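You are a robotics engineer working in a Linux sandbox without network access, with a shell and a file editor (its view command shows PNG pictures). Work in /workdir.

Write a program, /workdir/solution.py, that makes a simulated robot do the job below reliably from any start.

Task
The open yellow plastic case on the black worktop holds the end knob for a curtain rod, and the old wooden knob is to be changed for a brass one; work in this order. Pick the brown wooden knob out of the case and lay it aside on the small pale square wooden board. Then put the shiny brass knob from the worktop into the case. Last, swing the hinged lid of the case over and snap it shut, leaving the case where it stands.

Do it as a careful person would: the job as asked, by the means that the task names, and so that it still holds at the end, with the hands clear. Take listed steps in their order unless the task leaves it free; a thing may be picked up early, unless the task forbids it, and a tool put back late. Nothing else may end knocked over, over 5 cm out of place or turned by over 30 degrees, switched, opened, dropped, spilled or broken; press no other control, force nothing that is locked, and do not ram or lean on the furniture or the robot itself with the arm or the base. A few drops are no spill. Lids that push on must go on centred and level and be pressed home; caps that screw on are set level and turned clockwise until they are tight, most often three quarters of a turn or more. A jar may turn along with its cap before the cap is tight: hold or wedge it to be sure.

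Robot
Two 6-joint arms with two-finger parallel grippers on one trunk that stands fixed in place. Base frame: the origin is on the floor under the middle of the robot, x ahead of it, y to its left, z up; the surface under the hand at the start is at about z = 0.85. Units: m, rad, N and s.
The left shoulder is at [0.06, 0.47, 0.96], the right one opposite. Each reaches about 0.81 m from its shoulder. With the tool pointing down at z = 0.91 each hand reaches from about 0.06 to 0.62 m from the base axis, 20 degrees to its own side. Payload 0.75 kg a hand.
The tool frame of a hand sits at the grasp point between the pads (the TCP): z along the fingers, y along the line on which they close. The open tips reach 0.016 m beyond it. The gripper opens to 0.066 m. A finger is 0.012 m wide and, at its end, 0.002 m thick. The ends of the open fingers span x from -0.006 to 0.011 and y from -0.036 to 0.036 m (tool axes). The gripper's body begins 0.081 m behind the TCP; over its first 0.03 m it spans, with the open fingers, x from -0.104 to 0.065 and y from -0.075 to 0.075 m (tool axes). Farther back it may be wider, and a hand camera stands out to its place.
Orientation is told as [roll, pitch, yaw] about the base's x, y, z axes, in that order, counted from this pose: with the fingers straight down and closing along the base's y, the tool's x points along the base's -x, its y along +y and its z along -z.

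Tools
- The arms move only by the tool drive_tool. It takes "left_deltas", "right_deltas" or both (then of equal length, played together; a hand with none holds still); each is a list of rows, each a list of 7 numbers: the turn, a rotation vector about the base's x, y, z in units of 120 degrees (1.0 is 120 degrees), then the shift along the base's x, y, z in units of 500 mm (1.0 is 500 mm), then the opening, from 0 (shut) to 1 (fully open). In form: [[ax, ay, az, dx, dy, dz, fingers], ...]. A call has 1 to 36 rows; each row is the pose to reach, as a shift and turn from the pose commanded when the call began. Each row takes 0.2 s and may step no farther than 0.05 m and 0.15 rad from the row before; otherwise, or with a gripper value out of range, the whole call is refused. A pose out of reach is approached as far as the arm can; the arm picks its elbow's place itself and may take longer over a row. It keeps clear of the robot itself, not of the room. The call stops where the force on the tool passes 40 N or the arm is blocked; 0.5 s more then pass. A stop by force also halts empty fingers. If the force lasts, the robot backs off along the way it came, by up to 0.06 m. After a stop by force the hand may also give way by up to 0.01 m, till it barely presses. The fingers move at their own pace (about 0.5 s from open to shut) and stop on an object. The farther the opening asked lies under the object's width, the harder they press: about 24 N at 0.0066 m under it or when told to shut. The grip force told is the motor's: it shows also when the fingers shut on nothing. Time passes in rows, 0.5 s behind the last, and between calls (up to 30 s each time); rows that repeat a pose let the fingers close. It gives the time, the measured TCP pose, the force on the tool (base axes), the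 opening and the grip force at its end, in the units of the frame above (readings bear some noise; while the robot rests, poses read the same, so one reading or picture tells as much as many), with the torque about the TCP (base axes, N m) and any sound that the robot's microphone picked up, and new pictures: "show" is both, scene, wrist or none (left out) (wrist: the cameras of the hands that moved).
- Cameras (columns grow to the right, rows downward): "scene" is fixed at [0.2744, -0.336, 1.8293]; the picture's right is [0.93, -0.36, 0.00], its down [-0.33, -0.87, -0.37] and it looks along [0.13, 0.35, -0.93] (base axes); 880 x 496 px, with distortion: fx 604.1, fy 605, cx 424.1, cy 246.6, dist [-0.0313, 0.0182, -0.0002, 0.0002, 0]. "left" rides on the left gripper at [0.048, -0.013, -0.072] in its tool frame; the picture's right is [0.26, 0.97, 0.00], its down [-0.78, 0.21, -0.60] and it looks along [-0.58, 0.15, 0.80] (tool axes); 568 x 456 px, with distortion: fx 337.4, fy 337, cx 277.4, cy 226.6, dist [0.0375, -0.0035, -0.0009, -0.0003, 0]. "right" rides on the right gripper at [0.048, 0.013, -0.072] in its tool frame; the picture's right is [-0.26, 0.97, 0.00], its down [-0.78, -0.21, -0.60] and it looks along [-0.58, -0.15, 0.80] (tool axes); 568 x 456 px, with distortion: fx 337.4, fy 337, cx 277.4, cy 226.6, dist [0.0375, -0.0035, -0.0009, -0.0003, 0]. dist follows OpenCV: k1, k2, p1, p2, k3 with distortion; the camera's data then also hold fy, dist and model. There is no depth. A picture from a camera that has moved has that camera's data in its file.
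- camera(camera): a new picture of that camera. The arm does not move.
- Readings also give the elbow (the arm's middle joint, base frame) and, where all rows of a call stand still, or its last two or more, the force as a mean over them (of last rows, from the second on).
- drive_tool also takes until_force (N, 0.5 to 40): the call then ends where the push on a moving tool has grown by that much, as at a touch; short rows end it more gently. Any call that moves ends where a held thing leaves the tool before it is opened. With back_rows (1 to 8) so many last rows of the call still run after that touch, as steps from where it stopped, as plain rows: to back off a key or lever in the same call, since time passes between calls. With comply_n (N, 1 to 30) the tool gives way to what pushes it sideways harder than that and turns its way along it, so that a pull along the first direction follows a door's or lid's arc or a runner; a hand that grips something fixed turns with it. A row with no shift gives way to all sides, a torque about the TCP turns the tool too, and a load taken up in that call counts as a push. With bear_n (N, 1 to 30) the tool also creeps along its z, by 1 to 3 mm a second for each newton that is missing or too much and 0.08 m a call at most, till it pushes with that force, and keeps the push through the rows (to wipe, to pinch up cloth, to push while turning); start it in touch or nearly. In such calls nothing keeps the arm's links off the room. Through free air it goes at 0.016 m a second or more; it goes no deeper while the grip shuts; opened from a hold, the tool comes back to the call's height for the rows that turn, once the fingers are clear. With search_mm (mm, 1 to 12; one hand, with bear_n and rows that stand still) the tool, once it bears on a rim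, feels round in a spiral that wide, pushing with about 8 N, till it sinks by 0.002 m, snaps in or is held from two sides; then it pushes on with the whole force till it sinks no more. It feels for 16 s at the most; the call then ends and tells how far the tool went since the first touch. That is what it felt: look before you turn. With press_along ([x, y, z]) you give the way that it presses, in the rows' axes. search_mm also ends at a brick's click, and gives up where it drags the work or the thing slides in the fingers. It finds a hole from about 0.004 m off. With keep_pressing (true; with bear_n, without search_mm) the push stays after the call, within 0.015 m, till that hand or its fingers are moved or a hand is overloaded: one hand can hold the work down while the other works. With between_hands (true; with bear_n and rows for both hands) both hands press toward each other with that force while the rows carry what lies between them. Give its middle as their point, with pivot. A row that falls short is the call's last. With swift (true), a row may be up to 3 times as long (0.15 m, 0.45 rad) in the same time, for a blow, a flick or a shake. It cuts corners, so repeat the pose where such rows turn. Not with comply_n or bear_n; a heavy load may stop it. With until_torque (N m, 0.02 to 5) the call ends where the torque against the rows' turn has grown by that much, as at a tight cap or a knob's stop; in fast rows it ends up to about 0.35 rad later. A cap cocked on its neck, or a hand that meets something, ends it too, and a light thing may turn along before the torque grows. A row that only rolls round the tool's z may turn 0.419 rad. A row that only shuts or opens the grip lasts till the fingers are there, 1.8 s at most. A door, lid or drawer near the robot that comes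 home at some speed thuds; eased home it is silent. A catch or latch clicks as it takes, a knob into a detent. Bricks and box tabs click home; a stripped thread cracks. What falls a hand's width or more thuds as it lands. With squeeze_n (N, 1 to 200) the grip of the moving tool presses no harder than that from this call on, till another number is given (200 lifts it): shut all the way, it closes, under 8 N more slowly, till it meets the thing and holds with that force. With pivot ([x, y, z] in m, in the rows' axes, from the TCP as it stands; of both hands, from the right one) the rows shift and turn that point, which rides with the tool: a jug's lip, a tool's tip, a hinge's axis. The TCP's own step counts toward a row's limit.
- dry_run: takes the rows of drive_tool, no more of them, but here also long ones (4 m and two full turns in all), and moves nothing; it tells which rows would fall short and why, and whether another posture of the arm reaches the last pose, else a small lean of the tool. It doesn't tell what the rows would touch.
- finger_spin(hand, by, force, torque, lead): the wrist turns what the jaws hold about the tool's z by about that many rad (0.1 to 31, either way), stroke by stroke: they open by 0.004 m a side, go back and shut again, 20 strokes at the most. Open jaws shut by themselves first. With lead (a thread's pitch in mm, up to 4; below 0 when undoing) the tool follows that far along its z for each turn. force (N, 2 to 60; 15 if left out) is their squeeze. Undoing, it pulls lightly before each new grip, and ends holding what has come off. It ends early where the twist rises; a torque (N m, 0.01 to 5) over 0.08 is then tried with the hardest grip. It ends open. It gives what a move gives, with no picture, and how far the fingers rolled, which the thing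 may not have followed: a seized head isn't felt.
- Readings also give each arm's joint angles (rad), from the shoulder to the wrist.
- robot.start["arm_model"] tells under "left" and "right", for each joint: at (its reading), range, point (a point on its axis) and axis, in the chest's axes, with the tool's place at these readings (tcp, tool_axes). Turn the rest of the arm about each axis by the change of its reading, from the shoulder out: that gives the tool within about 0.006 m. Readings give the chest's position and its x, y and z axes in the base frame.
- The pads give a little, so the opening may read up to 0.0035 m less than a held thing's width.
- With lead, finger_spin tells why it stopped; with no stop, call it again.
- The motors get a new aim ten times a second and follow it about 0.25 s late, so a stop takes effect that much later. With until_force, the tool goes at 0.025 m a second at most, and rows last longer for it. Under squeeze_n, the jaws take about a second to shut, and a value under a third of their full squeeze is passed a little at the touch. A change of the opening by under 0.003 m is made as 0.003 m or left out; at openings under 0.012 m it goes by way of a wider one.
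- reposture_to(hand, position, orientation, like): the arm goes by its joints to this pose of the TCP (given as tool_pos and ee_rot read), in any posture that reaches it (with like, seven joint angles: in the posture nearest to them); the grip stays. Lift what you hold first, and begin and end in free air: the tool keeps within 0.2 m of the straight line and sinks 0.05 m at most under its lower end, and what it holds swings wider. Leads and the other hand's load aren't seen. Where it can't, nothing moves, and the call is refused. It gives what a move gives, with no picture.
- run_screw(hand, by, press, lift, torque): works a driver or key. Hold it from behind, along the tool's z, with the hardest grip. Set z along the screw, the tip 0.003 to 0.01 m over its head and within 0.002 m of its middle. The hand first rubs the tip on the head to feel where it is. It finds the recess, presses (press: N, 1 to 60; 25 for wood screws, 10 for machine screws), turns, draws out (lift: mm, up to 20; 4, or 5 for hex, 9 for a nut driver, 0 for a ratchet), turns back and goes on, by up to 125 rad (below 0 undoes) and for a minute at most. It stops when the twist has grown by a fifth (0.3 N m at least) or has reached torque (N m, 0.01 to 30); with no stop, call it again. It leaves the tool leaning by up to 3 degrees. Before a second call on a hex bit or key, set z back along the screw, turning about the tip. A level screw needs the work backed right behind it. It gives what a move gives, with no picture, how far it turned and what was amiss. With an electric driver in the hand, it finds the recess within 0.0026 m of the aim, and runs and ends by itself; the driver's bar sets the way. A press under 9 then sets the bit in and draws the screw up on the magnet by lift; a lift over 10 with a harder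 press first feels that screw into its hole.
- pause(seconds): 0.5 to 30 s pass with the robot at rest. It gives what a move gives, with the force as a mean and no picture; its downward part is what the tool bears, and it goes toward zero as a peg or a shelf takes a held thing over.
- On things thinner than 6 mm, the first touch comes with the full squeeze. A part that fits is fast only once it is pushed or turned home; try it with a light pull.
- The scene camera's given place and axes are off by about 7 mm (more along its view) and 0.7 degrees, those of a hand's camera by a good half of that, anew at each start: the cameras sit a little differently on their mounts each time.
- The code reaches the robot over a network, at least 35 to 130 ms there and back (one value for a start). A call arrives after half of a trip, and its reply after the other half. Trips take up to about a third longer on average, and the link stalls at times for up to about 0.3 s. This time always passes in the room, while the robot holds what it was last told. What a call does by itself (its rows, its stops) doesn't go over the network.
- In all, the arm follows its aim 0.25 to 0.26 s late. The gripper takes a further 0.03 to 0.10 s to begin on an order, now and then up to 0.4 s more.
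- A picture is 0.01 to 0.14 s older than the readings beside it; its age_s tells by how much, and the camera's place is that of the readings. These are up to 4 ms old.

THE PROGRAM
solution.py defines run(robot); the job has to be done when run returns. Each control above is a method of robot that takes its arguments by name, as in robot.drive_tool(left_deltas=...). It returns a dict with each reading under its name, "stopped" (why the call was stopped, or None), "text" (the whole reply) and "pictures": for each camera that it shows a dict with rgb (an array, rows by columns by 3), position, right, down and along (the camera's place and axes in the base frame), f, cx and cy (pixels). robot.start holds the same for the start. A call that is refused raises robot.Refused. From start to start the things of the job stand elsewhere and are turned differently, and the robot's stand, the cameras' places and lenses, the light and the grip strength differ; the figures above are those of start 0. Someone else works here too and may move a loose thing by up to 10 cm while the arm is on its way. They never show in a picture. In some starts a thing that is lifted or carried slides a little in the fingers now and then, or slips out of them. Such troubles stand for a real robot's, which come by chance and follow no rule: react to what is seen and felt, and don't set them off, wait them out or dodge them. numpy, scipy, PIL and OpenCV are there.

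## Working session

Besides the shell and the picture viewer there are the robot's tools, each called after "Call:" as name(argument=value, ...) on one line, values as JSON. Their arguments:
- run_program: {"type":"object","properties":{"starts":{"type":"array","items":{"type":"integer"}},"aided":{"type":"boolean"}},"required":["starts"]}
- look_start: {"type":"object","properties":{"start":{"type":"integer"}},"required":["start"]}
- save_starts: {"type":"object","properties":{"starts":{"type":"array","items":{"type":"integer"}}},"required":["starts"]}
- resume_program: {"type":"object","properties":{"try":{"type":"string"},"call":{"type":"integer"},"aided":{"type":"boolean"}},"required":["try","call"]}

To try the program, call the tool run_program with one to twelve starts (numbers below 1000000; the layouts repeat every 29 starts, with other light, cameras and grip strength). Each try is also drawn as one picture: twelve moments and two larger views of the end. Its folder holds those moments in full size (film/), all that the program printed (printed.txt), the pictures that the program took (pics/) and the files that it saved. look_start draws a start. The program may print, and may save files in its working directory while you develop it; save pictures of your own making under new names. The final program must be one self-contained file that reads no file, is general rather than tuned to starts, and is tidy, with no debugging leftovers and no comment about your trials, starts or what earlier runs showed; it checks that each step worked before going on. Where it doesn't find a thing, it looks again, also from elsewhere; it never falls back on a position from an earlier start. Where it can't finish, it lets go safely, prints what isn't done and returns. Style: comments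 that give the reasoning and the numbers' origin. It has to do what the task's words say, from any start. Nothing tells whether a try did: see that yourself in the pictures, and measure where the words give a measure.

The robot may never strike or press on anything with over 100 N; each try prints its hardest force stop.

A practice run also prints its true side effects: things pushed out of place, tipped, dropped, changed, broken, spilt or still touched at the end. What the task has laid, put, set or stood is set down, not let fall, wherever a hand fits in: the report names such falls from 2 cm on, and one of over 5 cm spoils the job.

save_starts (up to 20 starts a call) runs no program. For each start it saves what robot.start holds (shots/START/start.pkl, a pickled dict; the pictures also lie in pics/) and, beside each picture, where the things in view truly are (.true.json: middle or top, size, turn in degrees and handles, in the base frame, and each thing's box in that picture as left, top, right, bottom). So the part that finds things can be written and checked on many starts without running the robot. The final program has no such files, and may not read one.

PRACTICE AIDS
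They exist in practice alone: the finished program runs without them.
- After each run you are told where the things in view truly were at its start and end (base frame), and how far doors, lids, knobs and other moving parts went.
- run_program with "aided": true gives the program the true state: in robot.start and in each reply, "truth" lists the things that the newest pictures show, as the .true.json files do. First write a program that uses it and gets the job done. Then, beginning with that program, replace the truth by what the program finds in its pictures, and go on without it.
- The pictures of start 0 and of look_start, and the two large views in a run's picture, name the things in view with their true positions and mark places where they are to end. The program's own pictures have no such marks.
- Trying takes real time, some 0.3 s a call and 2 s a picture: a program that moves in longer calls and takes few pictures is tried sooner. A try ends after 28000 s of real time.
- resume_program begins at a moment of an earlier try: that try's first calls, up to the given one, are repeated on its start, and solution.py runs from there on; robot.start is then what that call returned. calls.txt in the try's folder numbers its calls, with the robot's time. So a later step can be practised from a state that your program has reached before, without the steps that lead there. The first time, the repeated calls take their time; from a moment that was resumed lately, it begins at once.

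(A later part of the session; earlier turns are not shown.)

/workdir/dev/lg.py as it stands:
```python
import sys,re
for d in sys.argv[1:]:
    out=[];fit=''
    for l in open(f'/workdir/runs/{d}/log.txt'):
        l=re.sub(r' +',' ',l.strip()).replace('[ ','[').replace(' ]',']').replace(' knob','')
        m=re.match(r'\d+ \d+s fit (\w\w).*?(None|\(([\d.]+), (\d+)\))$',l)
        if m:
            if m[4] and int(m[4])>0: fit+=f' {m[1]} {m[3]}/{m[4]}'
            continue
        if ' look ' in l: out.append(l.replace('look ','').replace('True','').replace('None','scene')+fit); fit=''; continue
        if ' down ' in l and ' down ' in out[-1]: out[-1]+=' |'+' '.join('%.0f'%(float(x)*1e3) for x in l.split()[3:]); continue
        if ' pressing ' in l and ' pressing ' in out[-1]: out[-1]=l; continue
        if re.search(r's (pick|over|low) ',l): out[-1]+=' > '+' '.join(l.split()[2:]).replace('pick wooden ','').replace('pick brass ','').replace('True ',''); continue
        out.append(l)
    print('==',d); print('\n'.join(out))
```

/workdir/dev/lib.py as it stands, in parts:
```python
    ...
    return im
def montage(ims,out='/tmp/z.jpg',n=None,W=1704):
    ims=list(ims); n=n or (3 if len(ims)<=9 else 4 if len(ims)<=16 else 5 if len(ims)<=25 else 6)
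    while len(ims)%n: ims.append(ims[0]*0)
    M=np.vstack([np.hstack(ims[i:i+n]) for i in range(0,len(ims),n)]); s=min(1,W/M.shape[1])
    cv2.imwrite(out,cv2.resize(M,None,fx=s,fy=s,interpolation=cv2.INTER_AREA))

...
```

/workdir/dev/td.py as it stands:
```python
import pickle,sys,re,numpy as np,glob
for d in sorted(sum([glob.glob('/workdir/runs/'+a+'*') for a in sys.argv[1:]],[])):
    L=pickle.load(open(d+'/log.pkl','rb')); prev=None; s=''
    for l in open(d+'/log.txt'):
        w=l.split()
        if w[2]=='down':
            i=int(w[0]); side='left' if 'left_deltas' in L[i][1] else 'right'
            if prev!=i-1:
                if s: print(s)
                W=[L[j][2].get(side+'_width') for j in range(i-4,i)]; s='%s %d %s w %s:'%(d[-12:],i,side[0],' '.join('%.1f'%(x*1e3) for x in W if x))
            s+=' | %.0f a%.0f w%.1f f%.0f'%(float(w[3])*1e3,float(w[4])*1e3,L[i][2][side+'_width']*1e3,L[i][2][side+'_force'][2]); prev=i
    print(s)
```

Call:
run_program(starts=[66,72,65,76,80,133])

```text
start 66: the program ran to its end; ended at 181 s after 103 calls; force stops 0; side effects: none; picture: runs/015_start66/film.png
truly, at the start (base frame, m): cabinet knob middle [0.55, 0.05, 0.868], turned -90.0 degrees; ash test square middle [0.381, -0.245, 0.856], turned -163.0 degrees; cabinet knob middle [0.509, 0.355, 0.864], turned 67.0 degrees; lunch box middle [0.55, 0.05, 0.871], turned 0.0 degrees; lunch box lid middle [0.55, 0.162, 0.96], turned to 105.0 degrees (shut 0.0, open 105.0); timber moisture meter switch middle [0.596, 0.295, 0.885], turned to -0.0 degrees (shut 0.0, open 50.0); driver pack release button middle [0.579, 0.398, 0.887], slid to -0.0 (shut 0.0, open 0.004); timber moisture meter middle [0.626, 0.295, 0.863], turned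 0.0 degrees
truly, at the end (base frame, m): cabinet knob middle [0.379, -0.245, 0.876], turned -96.0 degrees; ash test square middle [0.381, -0.245, 0.856], turned -163.0 degrees; lunch box middle [0.551, 0.048, 0.872], turned 0.0 degrees; lunch box lid middle [0.551, 0.046, 0.917], turned to -0.0 degrees (shut 0.0, open 105.0); dusty laminate panel middle [0.4, -0.67, 0.859], turned -90.0 degrees; rail with started screws third screw middle [0.555, -0.45, 0.905], slid to 0.0 (shut 0.0, open 0.022); rail with started screws second screw middle [0.555, -0.39, 0.905], slid to 0.0 (shut 0.0, open 0.022); rail with started screws first screw middle [0.555, -0.33, 0.905], slid to 0.0 (shut 0.0, open 0.022); rail with started screws middle [0.555, -0.39, 0.87], turned -90.0 degrees; driver pack release button middle [0.579, 0.398, 0.887], slid to -0.0 (shut 0.0, open 0.004); cordless tool battery pack middle [0.589, 0.454, 0.887], turned -90.0 degrees
truly, parts that move: lunch box lid turns from 0 (shut) to 105 (open) degrees: 105 at the start, -0 to 105 on the way, -0 at the end; timber moisture meter switch turns from 0 (shut) to 50 (open) degrees: -0 at the start, -0 to -0 on the way, -0 at the end; driver pack release button slides from 0 (shut) to 4 (open) mm: -0 at the start, -0 to -0 on the way, -0 at the end; rail with started screws third screw slides from 0 (shut) to 22 (open) mm: 0 at the start, 0 to 0 on the way, 0 at the end; rail with started screws second screw slides from 0 (shut) to 22 (open) mm: 0 at the start, 0 to 0 on the way, 0 at the end; rail with started screws first screw slides from 0 (shut) to 22 (open) mm: 0 at the start, 0 to 0 on the way, 0 at the end; worktop second top drawer slides from 0 (shut) to 367 (open) mm: 0 at the start, 0 to 0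 on the way, 0 at the end; cordless screwdriver trigger slides from 0 (shut) to 7 (open) mm: -0 at the start, -0 to -0 on the way, -0 at the end
Done: wooden knob on the board, brass knob in the case, lid snapped shut.

start 72: the program ran to its end; ended at 137 s after 83 calls; force stops 0; side effects: none; picture: runs/015_start72/film.png
truly, at the start (base frame, m): cabinet knob middle [0.5, 0.0, 0.868], turned -90.0 degrees; ash test square middle [0.328, -0.325, 0.856], turned 75.0 degrees; cabinet knob middle [0.374, 0.101, 0.864], turned -114.0 degrees; lunch box middle [0.5, 0.0, 0.871], turned 0.0 degrees; lunch box lid middle [0.5, 0.112, 0.96], turned to 105.0 degrees (shut 0.0, open 105.0); timber moisture meter switch middle [0.546, 0.245, 0.885], turned to -0.0 degrees (shut 0.0, open 50.0); rail with started screws first screw middle [0.505, -0.38, 0.905], slid to 0.0 (shut 0.0, open 0.022); timber moisture meter middle [0.576, 0.245, 0.863], turned 0.0 degrees; driver pack release button middle [0.529, 0.348, 0.887], slid to -0.0 (shut 0.0, open 0.004)
truly, at the end (base frame, m): cabinet knob middle [0.329, -0.326, 0.876], turned -79.0 degrees; ash test square middle [0.328, -0.325, 0.856], turned 75.0 degrees; lunch box middle [0.502, 0.002, 0.872], turned 0.0 degrees; lunch box lid middle [0.502, -0.001, 0.917], turned to -0.0 degrees (shut 0.0, open 105.0); rail with started screws second screw middle [0.505, -0.44, 0.905], slid to 0.0 (shut 0.0, open 0.022); rail with started screws third screw middle [0.505, -0.5, 0.905], slid to 0.0 (shut 0.0, open 0.022); rail with started screws first screw middle [0.505, -0.38, 0.905], slid to 0.0 (shut 0.0, open 0.022); rail with started screws middle [0.505, -0.44, 0.87], turned -90.0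 degrees; dusty laminate panel middle [0.35, -0.72, 0.859], turned -90.0 degrees; cordless tool battery pack middle [0.539, 0.404, 0.887], turned -90.0 degrees; driver pack release button middle [0.529, 0.348, 0.887], slid to -0.0 (shut 0.0, open 0.004); laser distance meter measure button middle [0.555, 0.54, 0.881], slid to -0.0 (shut 0.0, open 0.005); laser distance meter middle [0.57, 0.54, 0.863], turned 0.0 degrees
truly, parts that move: lunch box lid turns from 0 (shut) to 105 (open) degrees: 105 at the start, -0 to 105 on the way, -0 at the end; timber moisture meter switch turns from 0 (shut) to 50 (open) degrees: -0 at the start, -0 to -0 on the way, -0 at the end; rail with started screws first screw slides from 0 (shut) to 22 (open) mm: 0 at the start, 0 to 0 on the way, 0 at the end; driver pack release button slides from 0 (shut) to 4 (open) mm: -0 at the start, -0 to -0 on the way, -0 at the end; laser distance meter measure button slides from 0 (shut) to 5 (open) mm: -0 at the start, -0 to -0 on the way, -0 at the end; rail with started screws third screw slides from 0 (shut) to 22 (open) mm: 0 at the start, 0 to 0 on the way, 0 at the end; rail with started screws second screw slides from 0 (shut) to 22 (open) mm: 0 at the start, 0 to 0 on the way, 0 at the end; worktop second top drawer slides from 0 (shut) to 367 (open) mm: 0 at the start, 0 to 0 on the way, 0 at the end
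Done: wooden knob on the board, brass knob in the case, lid snapped shut.

start 65: the program ran to its end; ended at 143 s after 80 calls; force stops 0; side effects: none; picture: runs/015_start65/film.png
truly, at the start (base frame, m): cabinet knob middle [0.5, 0.05, 0.868], turned -90.0 degrees; ash test square middle [0.379, -0.164, 0.856], turned 67.0 degrees; cabinet knob middle [0.363, 0.191, 0.864], turned 10.0 degrees; lunch box middle [0.5, 0.05, 0.871], turned 0.0 degrees; lunch box lid middle [0.5, 0.162, 0.96], turned to 105.0 degrees (shut 0.0, open 105.0); timber moisture meter switch middle [0.546, 0.295, 0.885], turned to -0.0 degrees (shut 0.0, open 50.0); rail with started screws first screw middle [0.505, -0.33, 0.905], slid to 0.0 (shut 0.0, open 0.022); timber moisture meter middle [0.576, 0.295, 0.863], turned 0.0 degrees; rail with started screws second screw middle [0.505, -0.39, 0.905], slid to 0.0 (shut 0.0, open 0.022)
truly, at the end (base frame, m): cabinet knob middle [0.383, -0.157, 0.876], turned -79.0 degrees; ash test square middle [0.379, -0.164, 0.856], turned 67.0 degrees; lunch box middle [0.501, 0.048, 0.871], turned 0.0 degrees; lunch box lid middle [0.501, 0.045, 0.917], turned to -0.0 degrees (shut 0.0, open 105.0); rail with started screws third screw middle [0.505, -0.45, 0.905], slid to 0.0 (shut 0.0, open 0.022); rail with started screws second screw middle [0.505, -0.39, 0.905], slid to 0.0 (shut 0.0, open 0.022); dusty laminate panel middle [0.35, -0.67, 0.859], turned -90.0 degrees; rail with started screws first screw middle [0.505, -0.33, 0.905], slid to 0.0 (shut 0.0, open 0.022); rail with started screws middle [0.505, -0.39, 0.87], turned -90.0 degrees; driver pack release button middle [0.529, 0.398,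 0.887], slid to -0.0 (shut 0.0, open 0.004); cordless tool battery pack middle [0.539, 0.454, 0.887], turned -90.0 degrees; laser distance meter measure button middle [0.555, 0.59, 0.881], slid to -0.0 (shut 0.0, open 0.005); timber moisture meter switch middle [0.546, 0.295, 0.885], turned to -0.0 degrees (shut 0.0, open 50.0); laser distance meter middle [0.57, 0.59, 0.863], turned 0.0 degrees; plywood backing board middle [0.6, -0.41, 0.859], turned -90.0 degrees
truly, parts that move: lunch box lid turns from 0 (shut) to 105 (open) degrees: 105 at the start, -0 to 105 on the way, -0 at the end; timber moisture meter switch turns from 0 (shut) to 50 (open) degrees: -0 at the start, -0 to -0 on the way, -0 at the end; rail with started screws first screw slides from 0 (shut) to 22 (open) mm: 0 at the start, 0 to 0 on the way, 0 at the end; rail with started screws second screw slides from 0 (shut) to 22 (open) mm: 0 at the start, 0 to 0 on the way, 0 at the end; laser distance meter measure button slides from 0 (shut) to 5 (open) mm: -0 at the start, -0 to -0 on the way, -0 at the end; rail with started screws third screw slides from 0 (shut) to 22 (open) mm: 0 at the start, 0 to 0 on the way, 0 at the end; driver pack release button slides from 0 (shut) to 4 (open) mm: -0 at the start, -0 to -0 on the way, -0 at the end; worktop second top drawer slides from 0 (shut) to 367 (open) mm: 0 at the start, 0 to 0 on the way, 0 at the end
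Done: wooden knob on the board, brass knob in the case, lid snapped shut.

start 76: the program ran to its end; ended at 181 s after 100 calls; force stops 0; side effects: none; picture: runs/015_start76/film.png
truly, at the start (base frame, m): cabinet knob middle [0.55, 0.0, 0.868], turned -90.0 degrees; ash test square middle [0.332, -0.193, 0.856], turned -157.0 degrees; cabinet knob middle [0.364, 0.281, 0.864], turned -6.0 degrees; lunch box middle [0.55, 0.0, 0.871], turned 0.0 degrees; lunch box lid middle [0.55, 0.112, 0.96], turned to 105.0 degrees (shut 0.0, open 105.0); timber moisture meter switch middle [0.596, 0.245, 0.885], turned to -0.0 degrees (shut 0.0, open 50.0); driver pack release button middle [0.579, 0.348, 0.887], slid to -0.0 (shut 0.0, open 0.004); timber moisture meter middle [0.626, 0.245, 0.863], turned 0.0 degrees; cordless tool battery pack middle [0.589, 0.404, 0.887], turned -90.0 degrees
truly, at the end (base frame, m): cabinet knob middle [0.337, -0.193, 0.876], turned -130.0 degrees; ash test square middle [0.332, -0.193, 0.856], turned -158.0 degrees; lunch box middle [0.55, 0.0, 0.871], turned 0.0 degrees; lunch box lid middle [0.55, -0.003, 0.917], turned to -0.0 degrees (shut 0.0, open 105.0); rail with started screws third screw middle [0.555, -0.5, 0.905], slid to 0.0 (shut 0.0, open 0.022); rail with started screws second screw middle [0.555, -0.44, 0.905], slid to 0.0 (shut 0.0, open 0.022); rail with started screws first screw middle [0.555, -0.38, 0.905], slid to 0.0 (shut 0.0, open 0.022); dusty laminate panel middle [0.4, -0.72, 0.859], turned -90.0 degrees; rail with started screws middle [0.555, -0.44, 0.87], turned -90.0 degrees
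truly, parts that move: lunch box lid turns from 0 (shut) to 105 (open) degrees: 105 at the start, -0 to 105 on the way, -0 at the end; timber moisture meter switch turns from 0 (shut) to 50 (open) degrees: -0 at the start, -0 to -0 on the way, -0 at the end; driver pack release button slides from 0 (shut) to 4 (open) mm: -0 at the start, -0 to -0 on the way, -0 at the end; rail with started screws third screw slides from 0 (shut) to 22 (open) mm: 0 at the start, 0 to 0 on the way, 0 at the end; worktop second top drawer slides from 0 (shut) to 367 (open) mm: 0 at the start, 0 to 0 on the way, 0 at the end; worktop second middle drawer slides from 0 (shut) to 367 (open) mm: 0 at the start, 0 to 0 on the way, 0 at the end; worktop first top drawer slides from 0 (shut) to 367 (open) mm: 0 at the start, 0 to 0 on the way, 0 at the end; cordless screwdriver trigger slides from 0 (shut) to 7 (open) mm: -0 at the start, -0 to -0 on the way, -0 at the end
Done: wooden knob on the board, brass knob in the case, lid snapped shut.

start 80: the program ran to its end; ended at 139 s after 80 calls; force stops 0; side effects: none; picture: runs/015_start80/film.png
truly, at the start (base frame, m): cabinet knob middle [0.5, 0.05, 0.868], turned -90.0 degrees; ash test square middle [0.319, -0.118, 0.856], turned -67.0 degrees; cabinet knob middle [0.335, 0.222, 0.864], turned -50.0 degrees; lunch box middle [0.5, 0.05, 0.871], turned 0.0 degrees; lunch box lid middle [0.5, 0.162, 0.96], turned to 105.0 degrees (shut 0.0, open 105.0); timber moisture meter switch middle [0.546, 0.295, 0.885], turned to -0.0 degrees (shut 0.0, open 50.0); driver pack release button middle [0.529, 0.398, 0.887], slid to -0.0 (shut 0.0, open 0.004); timber moisture meter middle [0.576, 0.295, 0.863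], turned 0.0 degrees; rail with started screws first screw middle [0.505, -0.33, 0.905], slid to 0.0 (shut 0.0, open 0.022); cordless tool battery pack middle [0.539, 0.454, 0.887], turned -90.0 degrees
truly, at the end (base frame, m): cabinet knob middle [0.321, -0.121, 0.876], turned -153.0 degrees; ash test square middle [0.319, -0.118, 0.856], turned -67.0 degrees; lunch box middle [0.502, 0.047, 0.872], turned 0.0 degrees; lunch box lid middle [0.502, 0.044, 0.917], turned to -0.0 degrees (shut 0.0, open 105.0); rail with started screws third screw middle [0.505, -0.45, 0.905], slid to 0.0 (shut 0.0, open 0.022); rail with started screws second screw middle [0.505, -0.39, 0.905], slid to 0.0 (shut 0.0, open 0.022); dusty laminate panel middle [0.35, -0.67, 0.859], turned -90.0 degrees; rail with started screws first screw middle [0.505, -0.33, 0.905], slid to 0.0 (shut 0.0, open 0.022); rail with started screws middle [0.505, -0.39, 0.87], turned -90.0 degrees; cordless tool battery pack middle [0.539, 0.454, 0.887], turned -90.0 degrees; driver pack release button middle [0.529, 0.398, 0.887], slid to -0.0 (shut 0.0, open 0.004); laser distance meter measure button middle [0.555, 0.59, 0.881], slid to -0.0 (shut 0.0, open 0.005); timber moisture meter switch middle [0.546, 0.295, 0.885], turned to -0.0 degrees (shut 0.0, open 50.0); laser distance meter middle [0.57, 0.59, 0.863], turned 0.0 degrees
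truly, parts that move: lunch box lid turns from 0 (shut) to 105 (open) degrees: 105 at the start, -0 to 105 on the way, -0 at the end; timber moisture meter switch turns from 0 (shut) to 50 (open) degrees: -0 at the start, -0 to -0 on the way, -0 at the end; driver pack release button slides from 0 (shut) to 4 (open) mm: -0 at the start, -0 to -0 on the way, -0 at the end; rail with started screws first screw slides from 0 (shut) to 22 (open) mm: 0 at the start, 0 to 0 on the way, 0 at the end; laser distance meter measure button slides from 0 (shut) to 5 (open) mm: -0 at the start, -0 to -0 on the way, -0 at the end; rail with started screws third screw slides from 0 (shut) to 22 (open) mm: 0 at the start, 0 to 0 on the way, 0 at the end; rail with started screws second screw slides from 0 (shut) to 22 (open) mm: 0 at the start, 0 to 0 on the way, 0 at the end; worktop first top drawer slides from 0 (shut) to 367 (open) mm: 0 at the start, 0 to 0 on the way, 0 at the end
Done: wooden knob on the board, brass knob in the case, lid snapped shut.

start 133: the program ran to its end; ended at 190 s after 106 calls; force stops 0; side effects: none; picture: runs/015_start133/film.png
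truly, at the start (base frame, m): cabinet knob middle [0.5, -0.05, 0.868], turned -90.0 degrees; ash test square middle [0.317, -0.33, 0.856], turned 122.0 degrees; cabinet knob middle [0.421, 0.068, 0.864], turned -29.0 degrees; lunch box middle [0.5, -0.05, 0.871], turned 0.0 degrees; lunch box lid middle [0.5, 0.062, 0.96], turned to 105.0 degrees (shut 0.0, open 105.0); timber moisture meter switch middle [0.546, 0.195, 0.885], turned to -0.0 degrees (shut 0.0, open 50.0); driver pack release button middle [0.529, 0.298, 0.887], slid to -0.0 (shut 0.0, open 0.004); rail with started screws first screw middle [0.505, -0.43, 0.905], slid to 0.0 (shut 0.0, open 0.022); timber moisture meter middle [0.576, 0.195, 0.863], turned 0.0 degrees; cordless tool battery pack middle [0.539, 0.354, 0.887], turned -90.0 degrees
truly, at the end (base frame, m): cabinet knob middle [0.32, -0.327, 0.876], turned -83.0 degrees; ash test square middle [0.317, -0.33, 0.856], turned 122.0 degrees; lunch box middle [0.502, -0.049, 0.871], turned 0.0 degrees; lunch box lid middle [0.502, -0.051, 0.917], turned to -0.0 degrees (shut 0.0, open 105.0); rail with started screws second screw middle [0.505, -0.49, 0.905], slid to 0.0 (shut 0.0, open 0.022); rail with started screws first screw middle [0.505, -0.43, 0.905], slid to 0.0 (shut 0.0, open 0.022); rail with started screws third screw middle [0.505, -0.55, 0.905], slid to 0.0 (shut 0.0, open 0.022); rail with started screws middle [0.505, -0.49, 0.87], turned -90.0 degrees; laser distance meter measure button middle [0.555, 0.49, 0.881], slid to -0.0 (shut 0.0, open 0.005); cordless tool battery pack middle [0.539, 0.354, 0.887], turned -90.0 degrees; dusty laminate panel middle [0.35, -0.77, 0.859], turned -90.0 degrees; driver pack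 release button middle [0.529, 0.298, 0.887], slid to -0.0 (shut 0.0, open 0.004); laser distance meter middle [0.57, 0.49, 0.863], turned 0.0 degrees; plywood backing board middle [0.6, -0.51, 0.859], turned -90.0 degrees
truly, parts that move: lunch box lid turns from 0 (shut) to 105 (open) degrees: 105 at the start, -0 to 105 on the way, -0 at the end; timber moisture meter switch turns from 0 (shut) to 50 (open) degrees: -0 at the start, -0 to -0 on the way, -0 at the end; driver pack release button slides from 0 (shut) to 4 (open) mm: -0 at the start, -0 to -0 on the way, -0 at the end; rail with started screws first screw slides from 0 (shut) to 22 (open) mm: 0 at the start, 0 to 0 on the way, 0 at the end; laser distance meter measure button slides from 0 (shut) to 5 (open) mm: -0 at the start, -0 to -0 on the way, -0 at the end; rail with started screws second screw slides from 0 (shut) to 22 (open) mm: 0 at the start, 0 to 0 on the way, 0 at the end; rail with started screws third screw slides from 0 (shut) to 22 (open) mm: 0 at the start, 0 to 0 on the way, 0 at the end; worktop second top drawer slides from 0 (shut) to 367 (open) mm: 0 at the start, 0 to 0 on the way, 0 at the end
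Done: wooden knob on the board, brass knob in the case, lid snapped shut.
```

```bash
cd /workdir; python3 dev/td.py 015; python3 dev/lg.py $(ls runs | grep ^015) | grep -E '==|plan|False|!!|width|lid|cpu' | cut -c1-170; ls runs/015_start66/film; head -c 1500 runs/015_start66/calls.txt
```

```text
015_start133 22 r w 27.8 27.8: | 2 a0 w27.8 f13 | 2 a4 w27.8 f22 | 2 a8 w27.8 f31
015_start133 53 l w 25.9 25.9: | -1 a0 w25.9 f5 | -1 a4 w25.9 f9
015_start133 78 r w 27.8 27.8: | 4 a0 w27.8 f5 | -0 a0 w27.8 f9 | -0 a4 w27.8 f12
/015_start65 23 r w 28.1 28.1: | 5 a2 w28.1 f9 | 5 a6 w28.1 f15 | 4 a10 w28.1 f18
/015_start65 50 l w 28.1 28.1: | 1 a0 w28.1 f5 | 1 a4 w28.1 f6
/015_start66 25 l w 28.4 28.4: | 2 a0 w28.4 f5 | 1 a3 w28.4 f8 | 1 a7 w28.4 f12
/015_start66 48 r w 28.4 28.4: | 3 a0 w28.4 f6 | 3 a4 w28.4 f15 | 2 a7 w28.4 f19
/015_start66 75 l w 28.1 28.1: | 2 a0 w28.1 f6 | -1 a2 w28.1 f6 | -1 a6 w28.1 f9
/015_start72 24 r w 27.9 27.9: | 2 a0 w27.9 f8 | 3 a4 w27.9 f19
/015_start72 56 r w 27.9 27.9: | 1 a2 w27.9 f5 | 0 a5 w27.9 f7
/015_start76 24 r w 28.1 28.1: | 3 a1 w28.1 f7 | 2 a4 w28.1 f11
/015_start76 48 l w 28.1 28.1: | 3 a2 w28.1 f8 | 2 a5 w28.1 f14
/015_start76 72 r w 28.4 28.4: | 2 a0 w28.4 f4 | -0 a2 w28.4 f7 | -0 a6 w28.4 f8
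/015_start80 23 l w 28.1 28.1: | 3 a1 w28.1 f7 | 3 a5 w28.1 f9
/015_start80 48 l w 28.1 28.1: | 2 a0 w28.1 f5 | -1 a0 w28.1 f8 | -1 a4 w28.1 f9
== 015_start133
5 6s plan wooden [0.494 -0.043 0. 0. 0.004] right 2.1748 [65. 20. 0. 71.] 0.066 0.066 pale board [-0. 0. 0.]
14 24s width 0.0278
30 47s scene brass False ye 0.93/107 pa 0.94/79 br 0.37/13
32 51s plan brass [0.416 0.074 0. 0. 0.] left 10.7151 [-88. 56. 0. -96.] 0.066 0.066 yellow case [-0.18 0.14 0.]
44 85s width 0.0259
58 102s plan brass [0.318 0.098 0. 0. 0.] right 2.0529 [46. 20. 0. 55.] 0.066 0.066 yellow case [-0. -0. 0.]
69 128s width 0.0278
86 152s lid [0.495 -0.042 -0.003] 104.1694
93 168s lid [0.495 -0.042 -0.011] 4.4821
98 178s !! None click
101 184s lid [0.496 -0.04 -0.007] 3.292
106 190s cpu 44.812
== 015_start65
5 6s plan wooden [0.489 0.058 0. 0. 0.004] right 5.2131 [81. 40. 0. 96.] 0.066 0.066 pale board [-0. 0. 0.]
15 25s width 0.0281
31 49s plan brass [0.353 0.201 0. 0. 0.] left 5.2084 [-103. 26. 0. 6.] 0.066 0.066 yellow case [-0. -0. 0.]
40 69s width 0.0281
58 100s lid [0.489 0.058 -0.001] 104.8629
65 116s lid [0.489 0.059 0.002] 3.8961
72 131s !! None click
75 137s lid [0.49 0.056 0.003] 3.5833
80 143s cpu 20.8415
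== 015_start66
5 6s plan wooden [0.552 0.052 0. 0. 0.004] left 9.2466 [-0. 32. 0. -9.] 0.066 0.066 yellow case [-0.18 -0.1 0.]
16 36s width 0.0284
31 56s plan wooden [0.379 -0.049 0. 0. 0.] right 1.5962 [43. 10. 0. 46.] 0.066 0.066 pale board [-0. 0. 0.]
41 79s width 0.0284
56 99s plan brass [0.512 0.36 0. 0. 0.] left 5.0801 [26. 32. 0. 8.] 0.066 0.054 yellow case [-0.035 -0. 0.]
65 116s width 0.0281
84 144s lid [0.551 0.052 -0.007] 104.9184
91 160s lid [0.551 0.053 -0.002] 6.6701
95 169s !! None click
98 175s lid [0.552 0.051 0.003] 5.8697
103 181s cpu 39.4254
== 015_start72
5 7s plan wooden [0.494 -0.009 0. 0. 0.004] right 2.4214 [67. 26. 0. 77.] 0.066 0.066 pale board [-0. -0. 0.]
16 25s width 0.0279
31 48s plan brass [0.367 0.093 0. 0. 0.] right 6.356 [11. 44. 0. 97.] 0.066 0.066 yellow case [-0. 0. 0.]
47 75s width 0.0279
54 87s right yellow case False ye 0.99/11 > low [-4.2 -7.5 -0.8] [-1.2 2.9 -1.6]
64 101s lid [0.495 -0.009 0.008] 105.1094
71 117s lid [0.495 -0.009 0.014] 6.0143
75 125s !! None click
78 131s lid [0.496 -0.006 0.017] 4.3765
83 137s cpu 24.031
== 015_start76
5 6s plan wooden [0.568 -0.002 0. 0. 0.004] right 5.9356 [33. 36. 0. -6.] 0.038 0.066 pale board [-0. 0. 0.]
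14 23s width 0.0281
32 50s plan brass [0.383 0.279 0. 0. 0.] left 9.1586 [-31. 10. 0. -30.] 0.066 0.066 yellow case [-0.18 0.08 0.]
41 79s width 0.0281
53 95s plan brass [0.388 0.079 0. 0. 0.] right 4.1057 [79. 32. 0. 64.] 0.066 0.066 yellow case [-0.02 -0. 0.]
63 118s width 0.0284
80 142s lid [0.567 -0.002 -0.001] 104.8928
87 158s lid [0.568 -0.002 -0.005] 7.2916
92 168s !! None click
95 174s lid [0.568 -0.001 -0.007] 5.663
100 181s cpu 37.9625
== 015_start80
5 6s plan wooden [0.506 0.037 0. 0. 0.004] left 3.2444 [6. 32. 0. -56.] 0.054 0.066 pale board [-0. 0. 0.]
15 26s width 0.0281
30 50s plan brass [0.343 0.211 0. 0. 0.] left 2.9604 [8. 26. 0. 6.] 0.066 0.066 yellow case [-0. -0. 0.]
39 67s width 0.0281
57 93s lid [0.505 0.037 -0.014] 105.4578
64 109s lid [0.505 0.039 -0.012] 3.8297
72 126s !! None click
75 133s lid [0.507 0.035 -0.003] 3.5222
80 139s cpu 18.7581
00_0s.png
01_7s.png
02_25s.png
03_43s.png
04_67s.png
05_79s.png
06_96s.png
07_110s.png
08_130s.png
09_155s.png
10_169s.png
11_181s.png
1 2.8 s drive_tool
2 6.4 s drive_tool
3 6.4 s camera
4 6.8 s camera
5 6.9 s camera
6 24.9 s drive_tool
7 26.8 s drive_tool
8 27.8 s drive_tool
9 27.8 s camera
10 29.7 s drive_tool
11 29.8 s camera
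12 31.9 s drive_tool
13 32.0 s camera
14 33.9 s drive_tool
15 33.9 s camera
16 36.2 s drive_tool
17 38.3 s drive_tool
18 39.5 s drive_tool
19 42.5 s drive_tool
20 43.4 s drive_tool
21 43.5 s camera
22 45.3 s drive_tool
23 45.3 s camera
24 47.3 s drive_tool
25 48.3 s drive_tool
26 49.2 s drive_tool
27 50.2 s drive_tool
28 51.1 s drive_tool
29 53.1 s drive_tool
30 55.5 s drive_tool
31 55.5 s camera
32 67.2 s drive_tool
33 71.2 s drive_tool
34 71.2 s camera
35 73.0 s drive_tool
36 73.0 s camera
37 75.1 s drive_tool
38 75.2 s camera
39 77.0 s drive_tool
40 77.1 s camera
41 79.3 s drive_tool
42 81.4 s drive_tool
43 84.2 s drive_tool
44 84.3 s camera
45 86.1 s drive_tool
46 86.1 s camera
47 88.0 s drive_tool
48 88.9 s drive_tool
49 89.9 s drive_tool
50 90.8 s drive_tool
51 91.8 s drive_tool
52 93.3 s drive_tool
53 95.7 s drive_tool
54 95.7 s camera
55 98.8 s drive_tool
56 98.8 s camera
57 109.7 s drive_tool
58 109.8 s camera
59 111.4 s drive_tool
60 111.5 s camera
61 113.2 s drive_tool
62 113.3 s camera
63 114.7 s drive_tool
64 114.7 s camera
65 116.3 s drive_tool
66 118.5 s drive_tool
67 119.9 s drive_tool
68 123.0 s drive_tool
69 125.4 s drive_tool
70 126.6 s drive_tool
71 126.6 s camera
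72 128.4 s drive_tool
73 128.5 s camera
74 130.5 s drive_tool
75 131.4 s drive_tool
76 132.4 s drive
```

View /workdir/runs/015_start133/film.png

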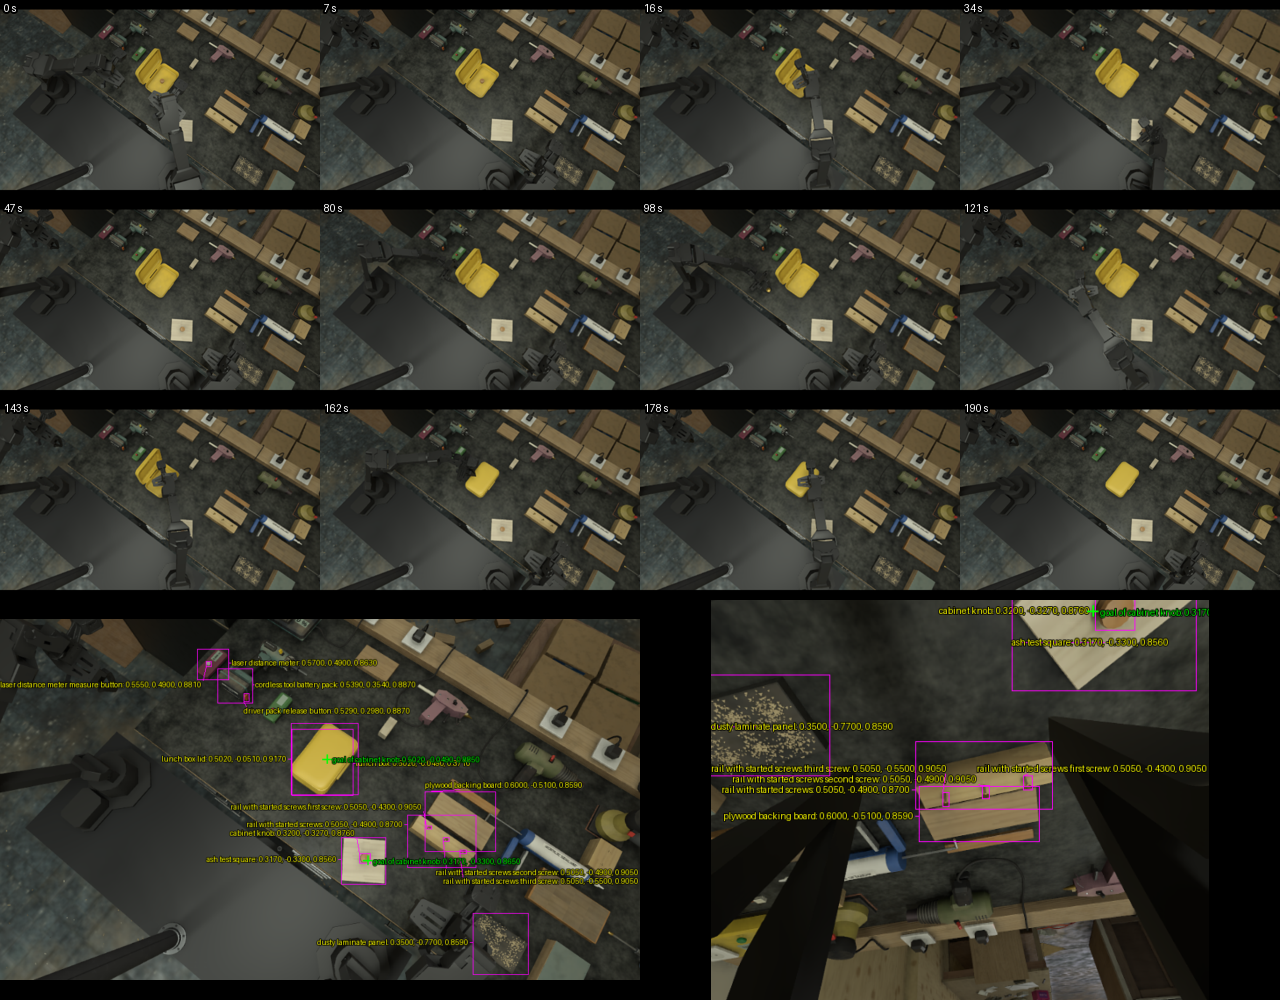

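```bash
cd /workdir/dev; cat > chk.py <<'E'
# chk.py PREFIX: last hand picture before the lid work, for each run
import sys,glob,cv2,numpy as np
ims=[]
for d in sorted(sum([glob.glob('/workdir/runs/'+a+'*') for a in sys.argv[1:]],[])):
    P=sorted(glob.glob(d+'/pics/*.png'))
    i=len(P)-7
    while 'scene' in P[i] or 'scene' not in P[i+1]: i-=1
    im=cv2.imread(P[i]); im=(255*(im/255.)**.8).astype(np.uint8); cv2.putText(im,d.split('_')[-1]+' '+P[i][-13:-4],(5,440),0,1,(0,255,0),2); ims.append(im)
n=3 if len(ims)<=6 else 4
while len(ims)%n: ims.append(ims[0]*0)
M=np.vstack([np.hstack(ims[i:i+n]) for i in range(0,len(ims),n)]); s=1200/M.shape[1]
cv2.imwrite('/tmp/z.jpg',cv2.resize(M,None,fx=s,fy=s,interpolation=cv2.INTER_AREA))
E
python3 chk.py 015; cd ..; for r in $(ls runs | grep ^015); do python3 dev/lg.py $r | grep -E '==|wo ' | head -7 | cut -c1-130; done
```

```text
== 015_start133
5 6s scene wooden  ye 0.94/106 pa 0.93/79 wo 0.99/19
7 16s right wooden  ye 0.84/108 wo 0.96/69 > [-1.2 -17.7 93.8] [0.496 -0.043 0. 0. 0.004] [-4.9 10.5 -1.6] [0.2 -1.9 0.8]
9 18s right follow wo 0.96/74 > [-1.4 3.2 55.] [0.496 -0.043 0. 0. 0.004] [-5.6 10.4 -2.1] [0.2 -2. 0.8]
11 20s right follow wo 0.97/75 > [-1.2 0.6 19.6] [0.496 -0.043 0. 0. 0.004] [-5.9 10.8 -1.9] [0.1 -2.1 0.8]
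13 22s right follow wo 0.97/77 > [-0.4 -1.4 0.1] [0.496 -0.043 0. 0. 0.004] [-6.1 11.4 -1.9] [0.1 -2.2 0.8]
28 43s right wooden  ye 0.88/98 pa 1.0/53 wo 0.9/72
== 015_start65
5 6s scene wooden  ye 0.98/106 pa 0.98/79 wo 0.94/20
8 17s right wooden  ye 0.81/123 wo 0.91/75 > [2.5 -10.6 98.2] [0.491 0.056 0. 0. 0.004] [-10.7 10.9 -4.6] [-1.3 0.7 -1.7]
10 19s right follow wo 0.93/81 > [-2.1 -3.9 54.5] [0.491 0.056 0. 0. 0.004] [-11.3 13.6 -6.4] [-1.3 0.7 -1.7]
12 21s right follow wo 0.95/82 > [-1.3 0.7 17.5] [0.491 0.056 0. 0. 0.004] [-11.6 13.7 -6.4] [-1.4 0.7 -1.7]
14 23s right follow wo 0.9/72 > [1.2 2.1 1.3] [0.491 0.056 0. 0. 0.004] [-11.9 12.9 -5.7] [-1.4 0.7 -1.7]
29 44s right wooden  ye 0.9/69 pa 0.96/43 wo 0.83/76
== 015_start66
5 6s scene wooden  ye 0.95/106 pa 0.99/77 wo 0.81/30
9 28s left wooden  ye 0.73/114 wo 0.9/75 > [-3.9 -5. 108.5] [0.551 0.052 0. 0. 0.004] [1.3 4.6 -1.5] [-0.4 1.9 -0.2]
11 30s left follow wo 0.95/76 > [-0.8 -0.5 52.1] [0.551 0.052 0. 0. 0.004] [3.3 5.6 -3.] [-0.4 1.8 -0.2]
13 32s left follow wo 0.95/82 > [0.5 -2. 19.2] [0.551 0.052 0. 0. 0.004] [3.5 5.9 -2.8] [-0.5 1.8 -0.2]
15 34s left follow wo 0.93/85 > [-2.2 0.8 1.3] [0.551 0.052 0. 0. 0.004] [2.9 5.6 -2.] [-0.6 1.8 -0.2]
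31 56s left wooden  ye 0.92/55 pa 1.0/20 wo 0.91/75
== 015_start72
5 7s scene wooden  ye 0.94/103 pa 0.94/78 wo 0.87/32
7 16s right wooden  ye 0.87/111 wo 0.89/73 > [-28. -3.9 100.3] [0.495 -0.007 0. 0. 0.004] [-3.3 -7.7 -2.7] [-0.5 2.2 -1.9]
9 18s right follow wo 0.96/72 > [0.9 -0.7 97.6] [0.495 -0.007 0. 0. 0.004] [-2.8 -6.7 -3.7] [-0.5 2.2 -1.9]
11 19s right follow wo 0.95/76 > [-1.4 0.6 52.4] [0.495 -0.007 0. 0. 0.004] [-2.7 -7.1 -4.] [-0.4 2.2 -1.9]
13 22s right follow wo 0.96/75 > [0.5 -0.4 21.1] [0.495 -0.007 0. 0. 0.004] [-2.9 -7. -3.5] [-0.3 2.2 -1.9]
15 24s right follow wo 0.95/79 > [-0.4 0.6 -0.2] [0.495 -0.007 0. 0. 0.004] [-3. -7. -3.4] [-0.3 2.2 -1.9]
== 015_start76
5 6s scene wooden  ye 0.95/106 pa 0.89/80 wo 0.95/30
7 15s right wooden  ye 0.77/98 wo 0.91/73 > [-2.2 13.5 85.2] [0.563 -0.001 0. 0. 0.004] [13.5 -0.7 -2.2] [-0.6 0.2 -1.8]
9 17s right follow wo 0.97/76 > [0.1 -0.9 53.7] [0.563 -0.001 0. 0. 0.004] [15.2 0.1 -3.6] [-0.5 0.2 -1.8]
11 19s right follow wo 0.93/82 > [-2.6 1.6 20.] [0.563 -0.001 0. 0. 0.004] [15.5 0.1 -3.3] [-0.6 0.2 -1.8]
13 21s right follow wo 0.9/74 > [-0.9 -1. -0.5] [0.563 -0.001 0. 0. 0.004] [16. 0. -3.3] [-0.5 0.3 -1.8]
29 43s right wooden  ye 0.96/14 pa 1.0/48 wo 0.9/74
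== 015_start80
5 6s scene wooden  ye 0.98/106 pa 0.98/78 wo 0.77/32
8 17s left wooden  ye 0.79/97 wo 0.93/74 > [-3.4 18.8 104.3] [0.504 0.039 0. 0. 0.004] [0.2 -13.9 0.2] [-1.2 -0.3 -1.9]
10 19s left follow wo 0.97/74 > [2.5 -0.9 54.3] [0.504 0.039 0. 0. 0.004] [2.4 -13.9 -1.3] [-1.2 -0.4 -1.9]
12 21s left follow wo 0.96/78 > [-0.5 -0.6 19.5] [0.504 0.039 0. 0. 0.004] [2.9 -14.1 -1.4] [-1.2 -0.4 -1.9]
14 23s left follow wo 0.9/84 > [-0.3 -0.5 0.6] [0.504 0.039 0. 0. 0.004] [2.8 -14.4 -1.1] [-1.2 -0.3 -1.9]
28 44s left wooden  pa 1.0/49 wo 0.88/74
```

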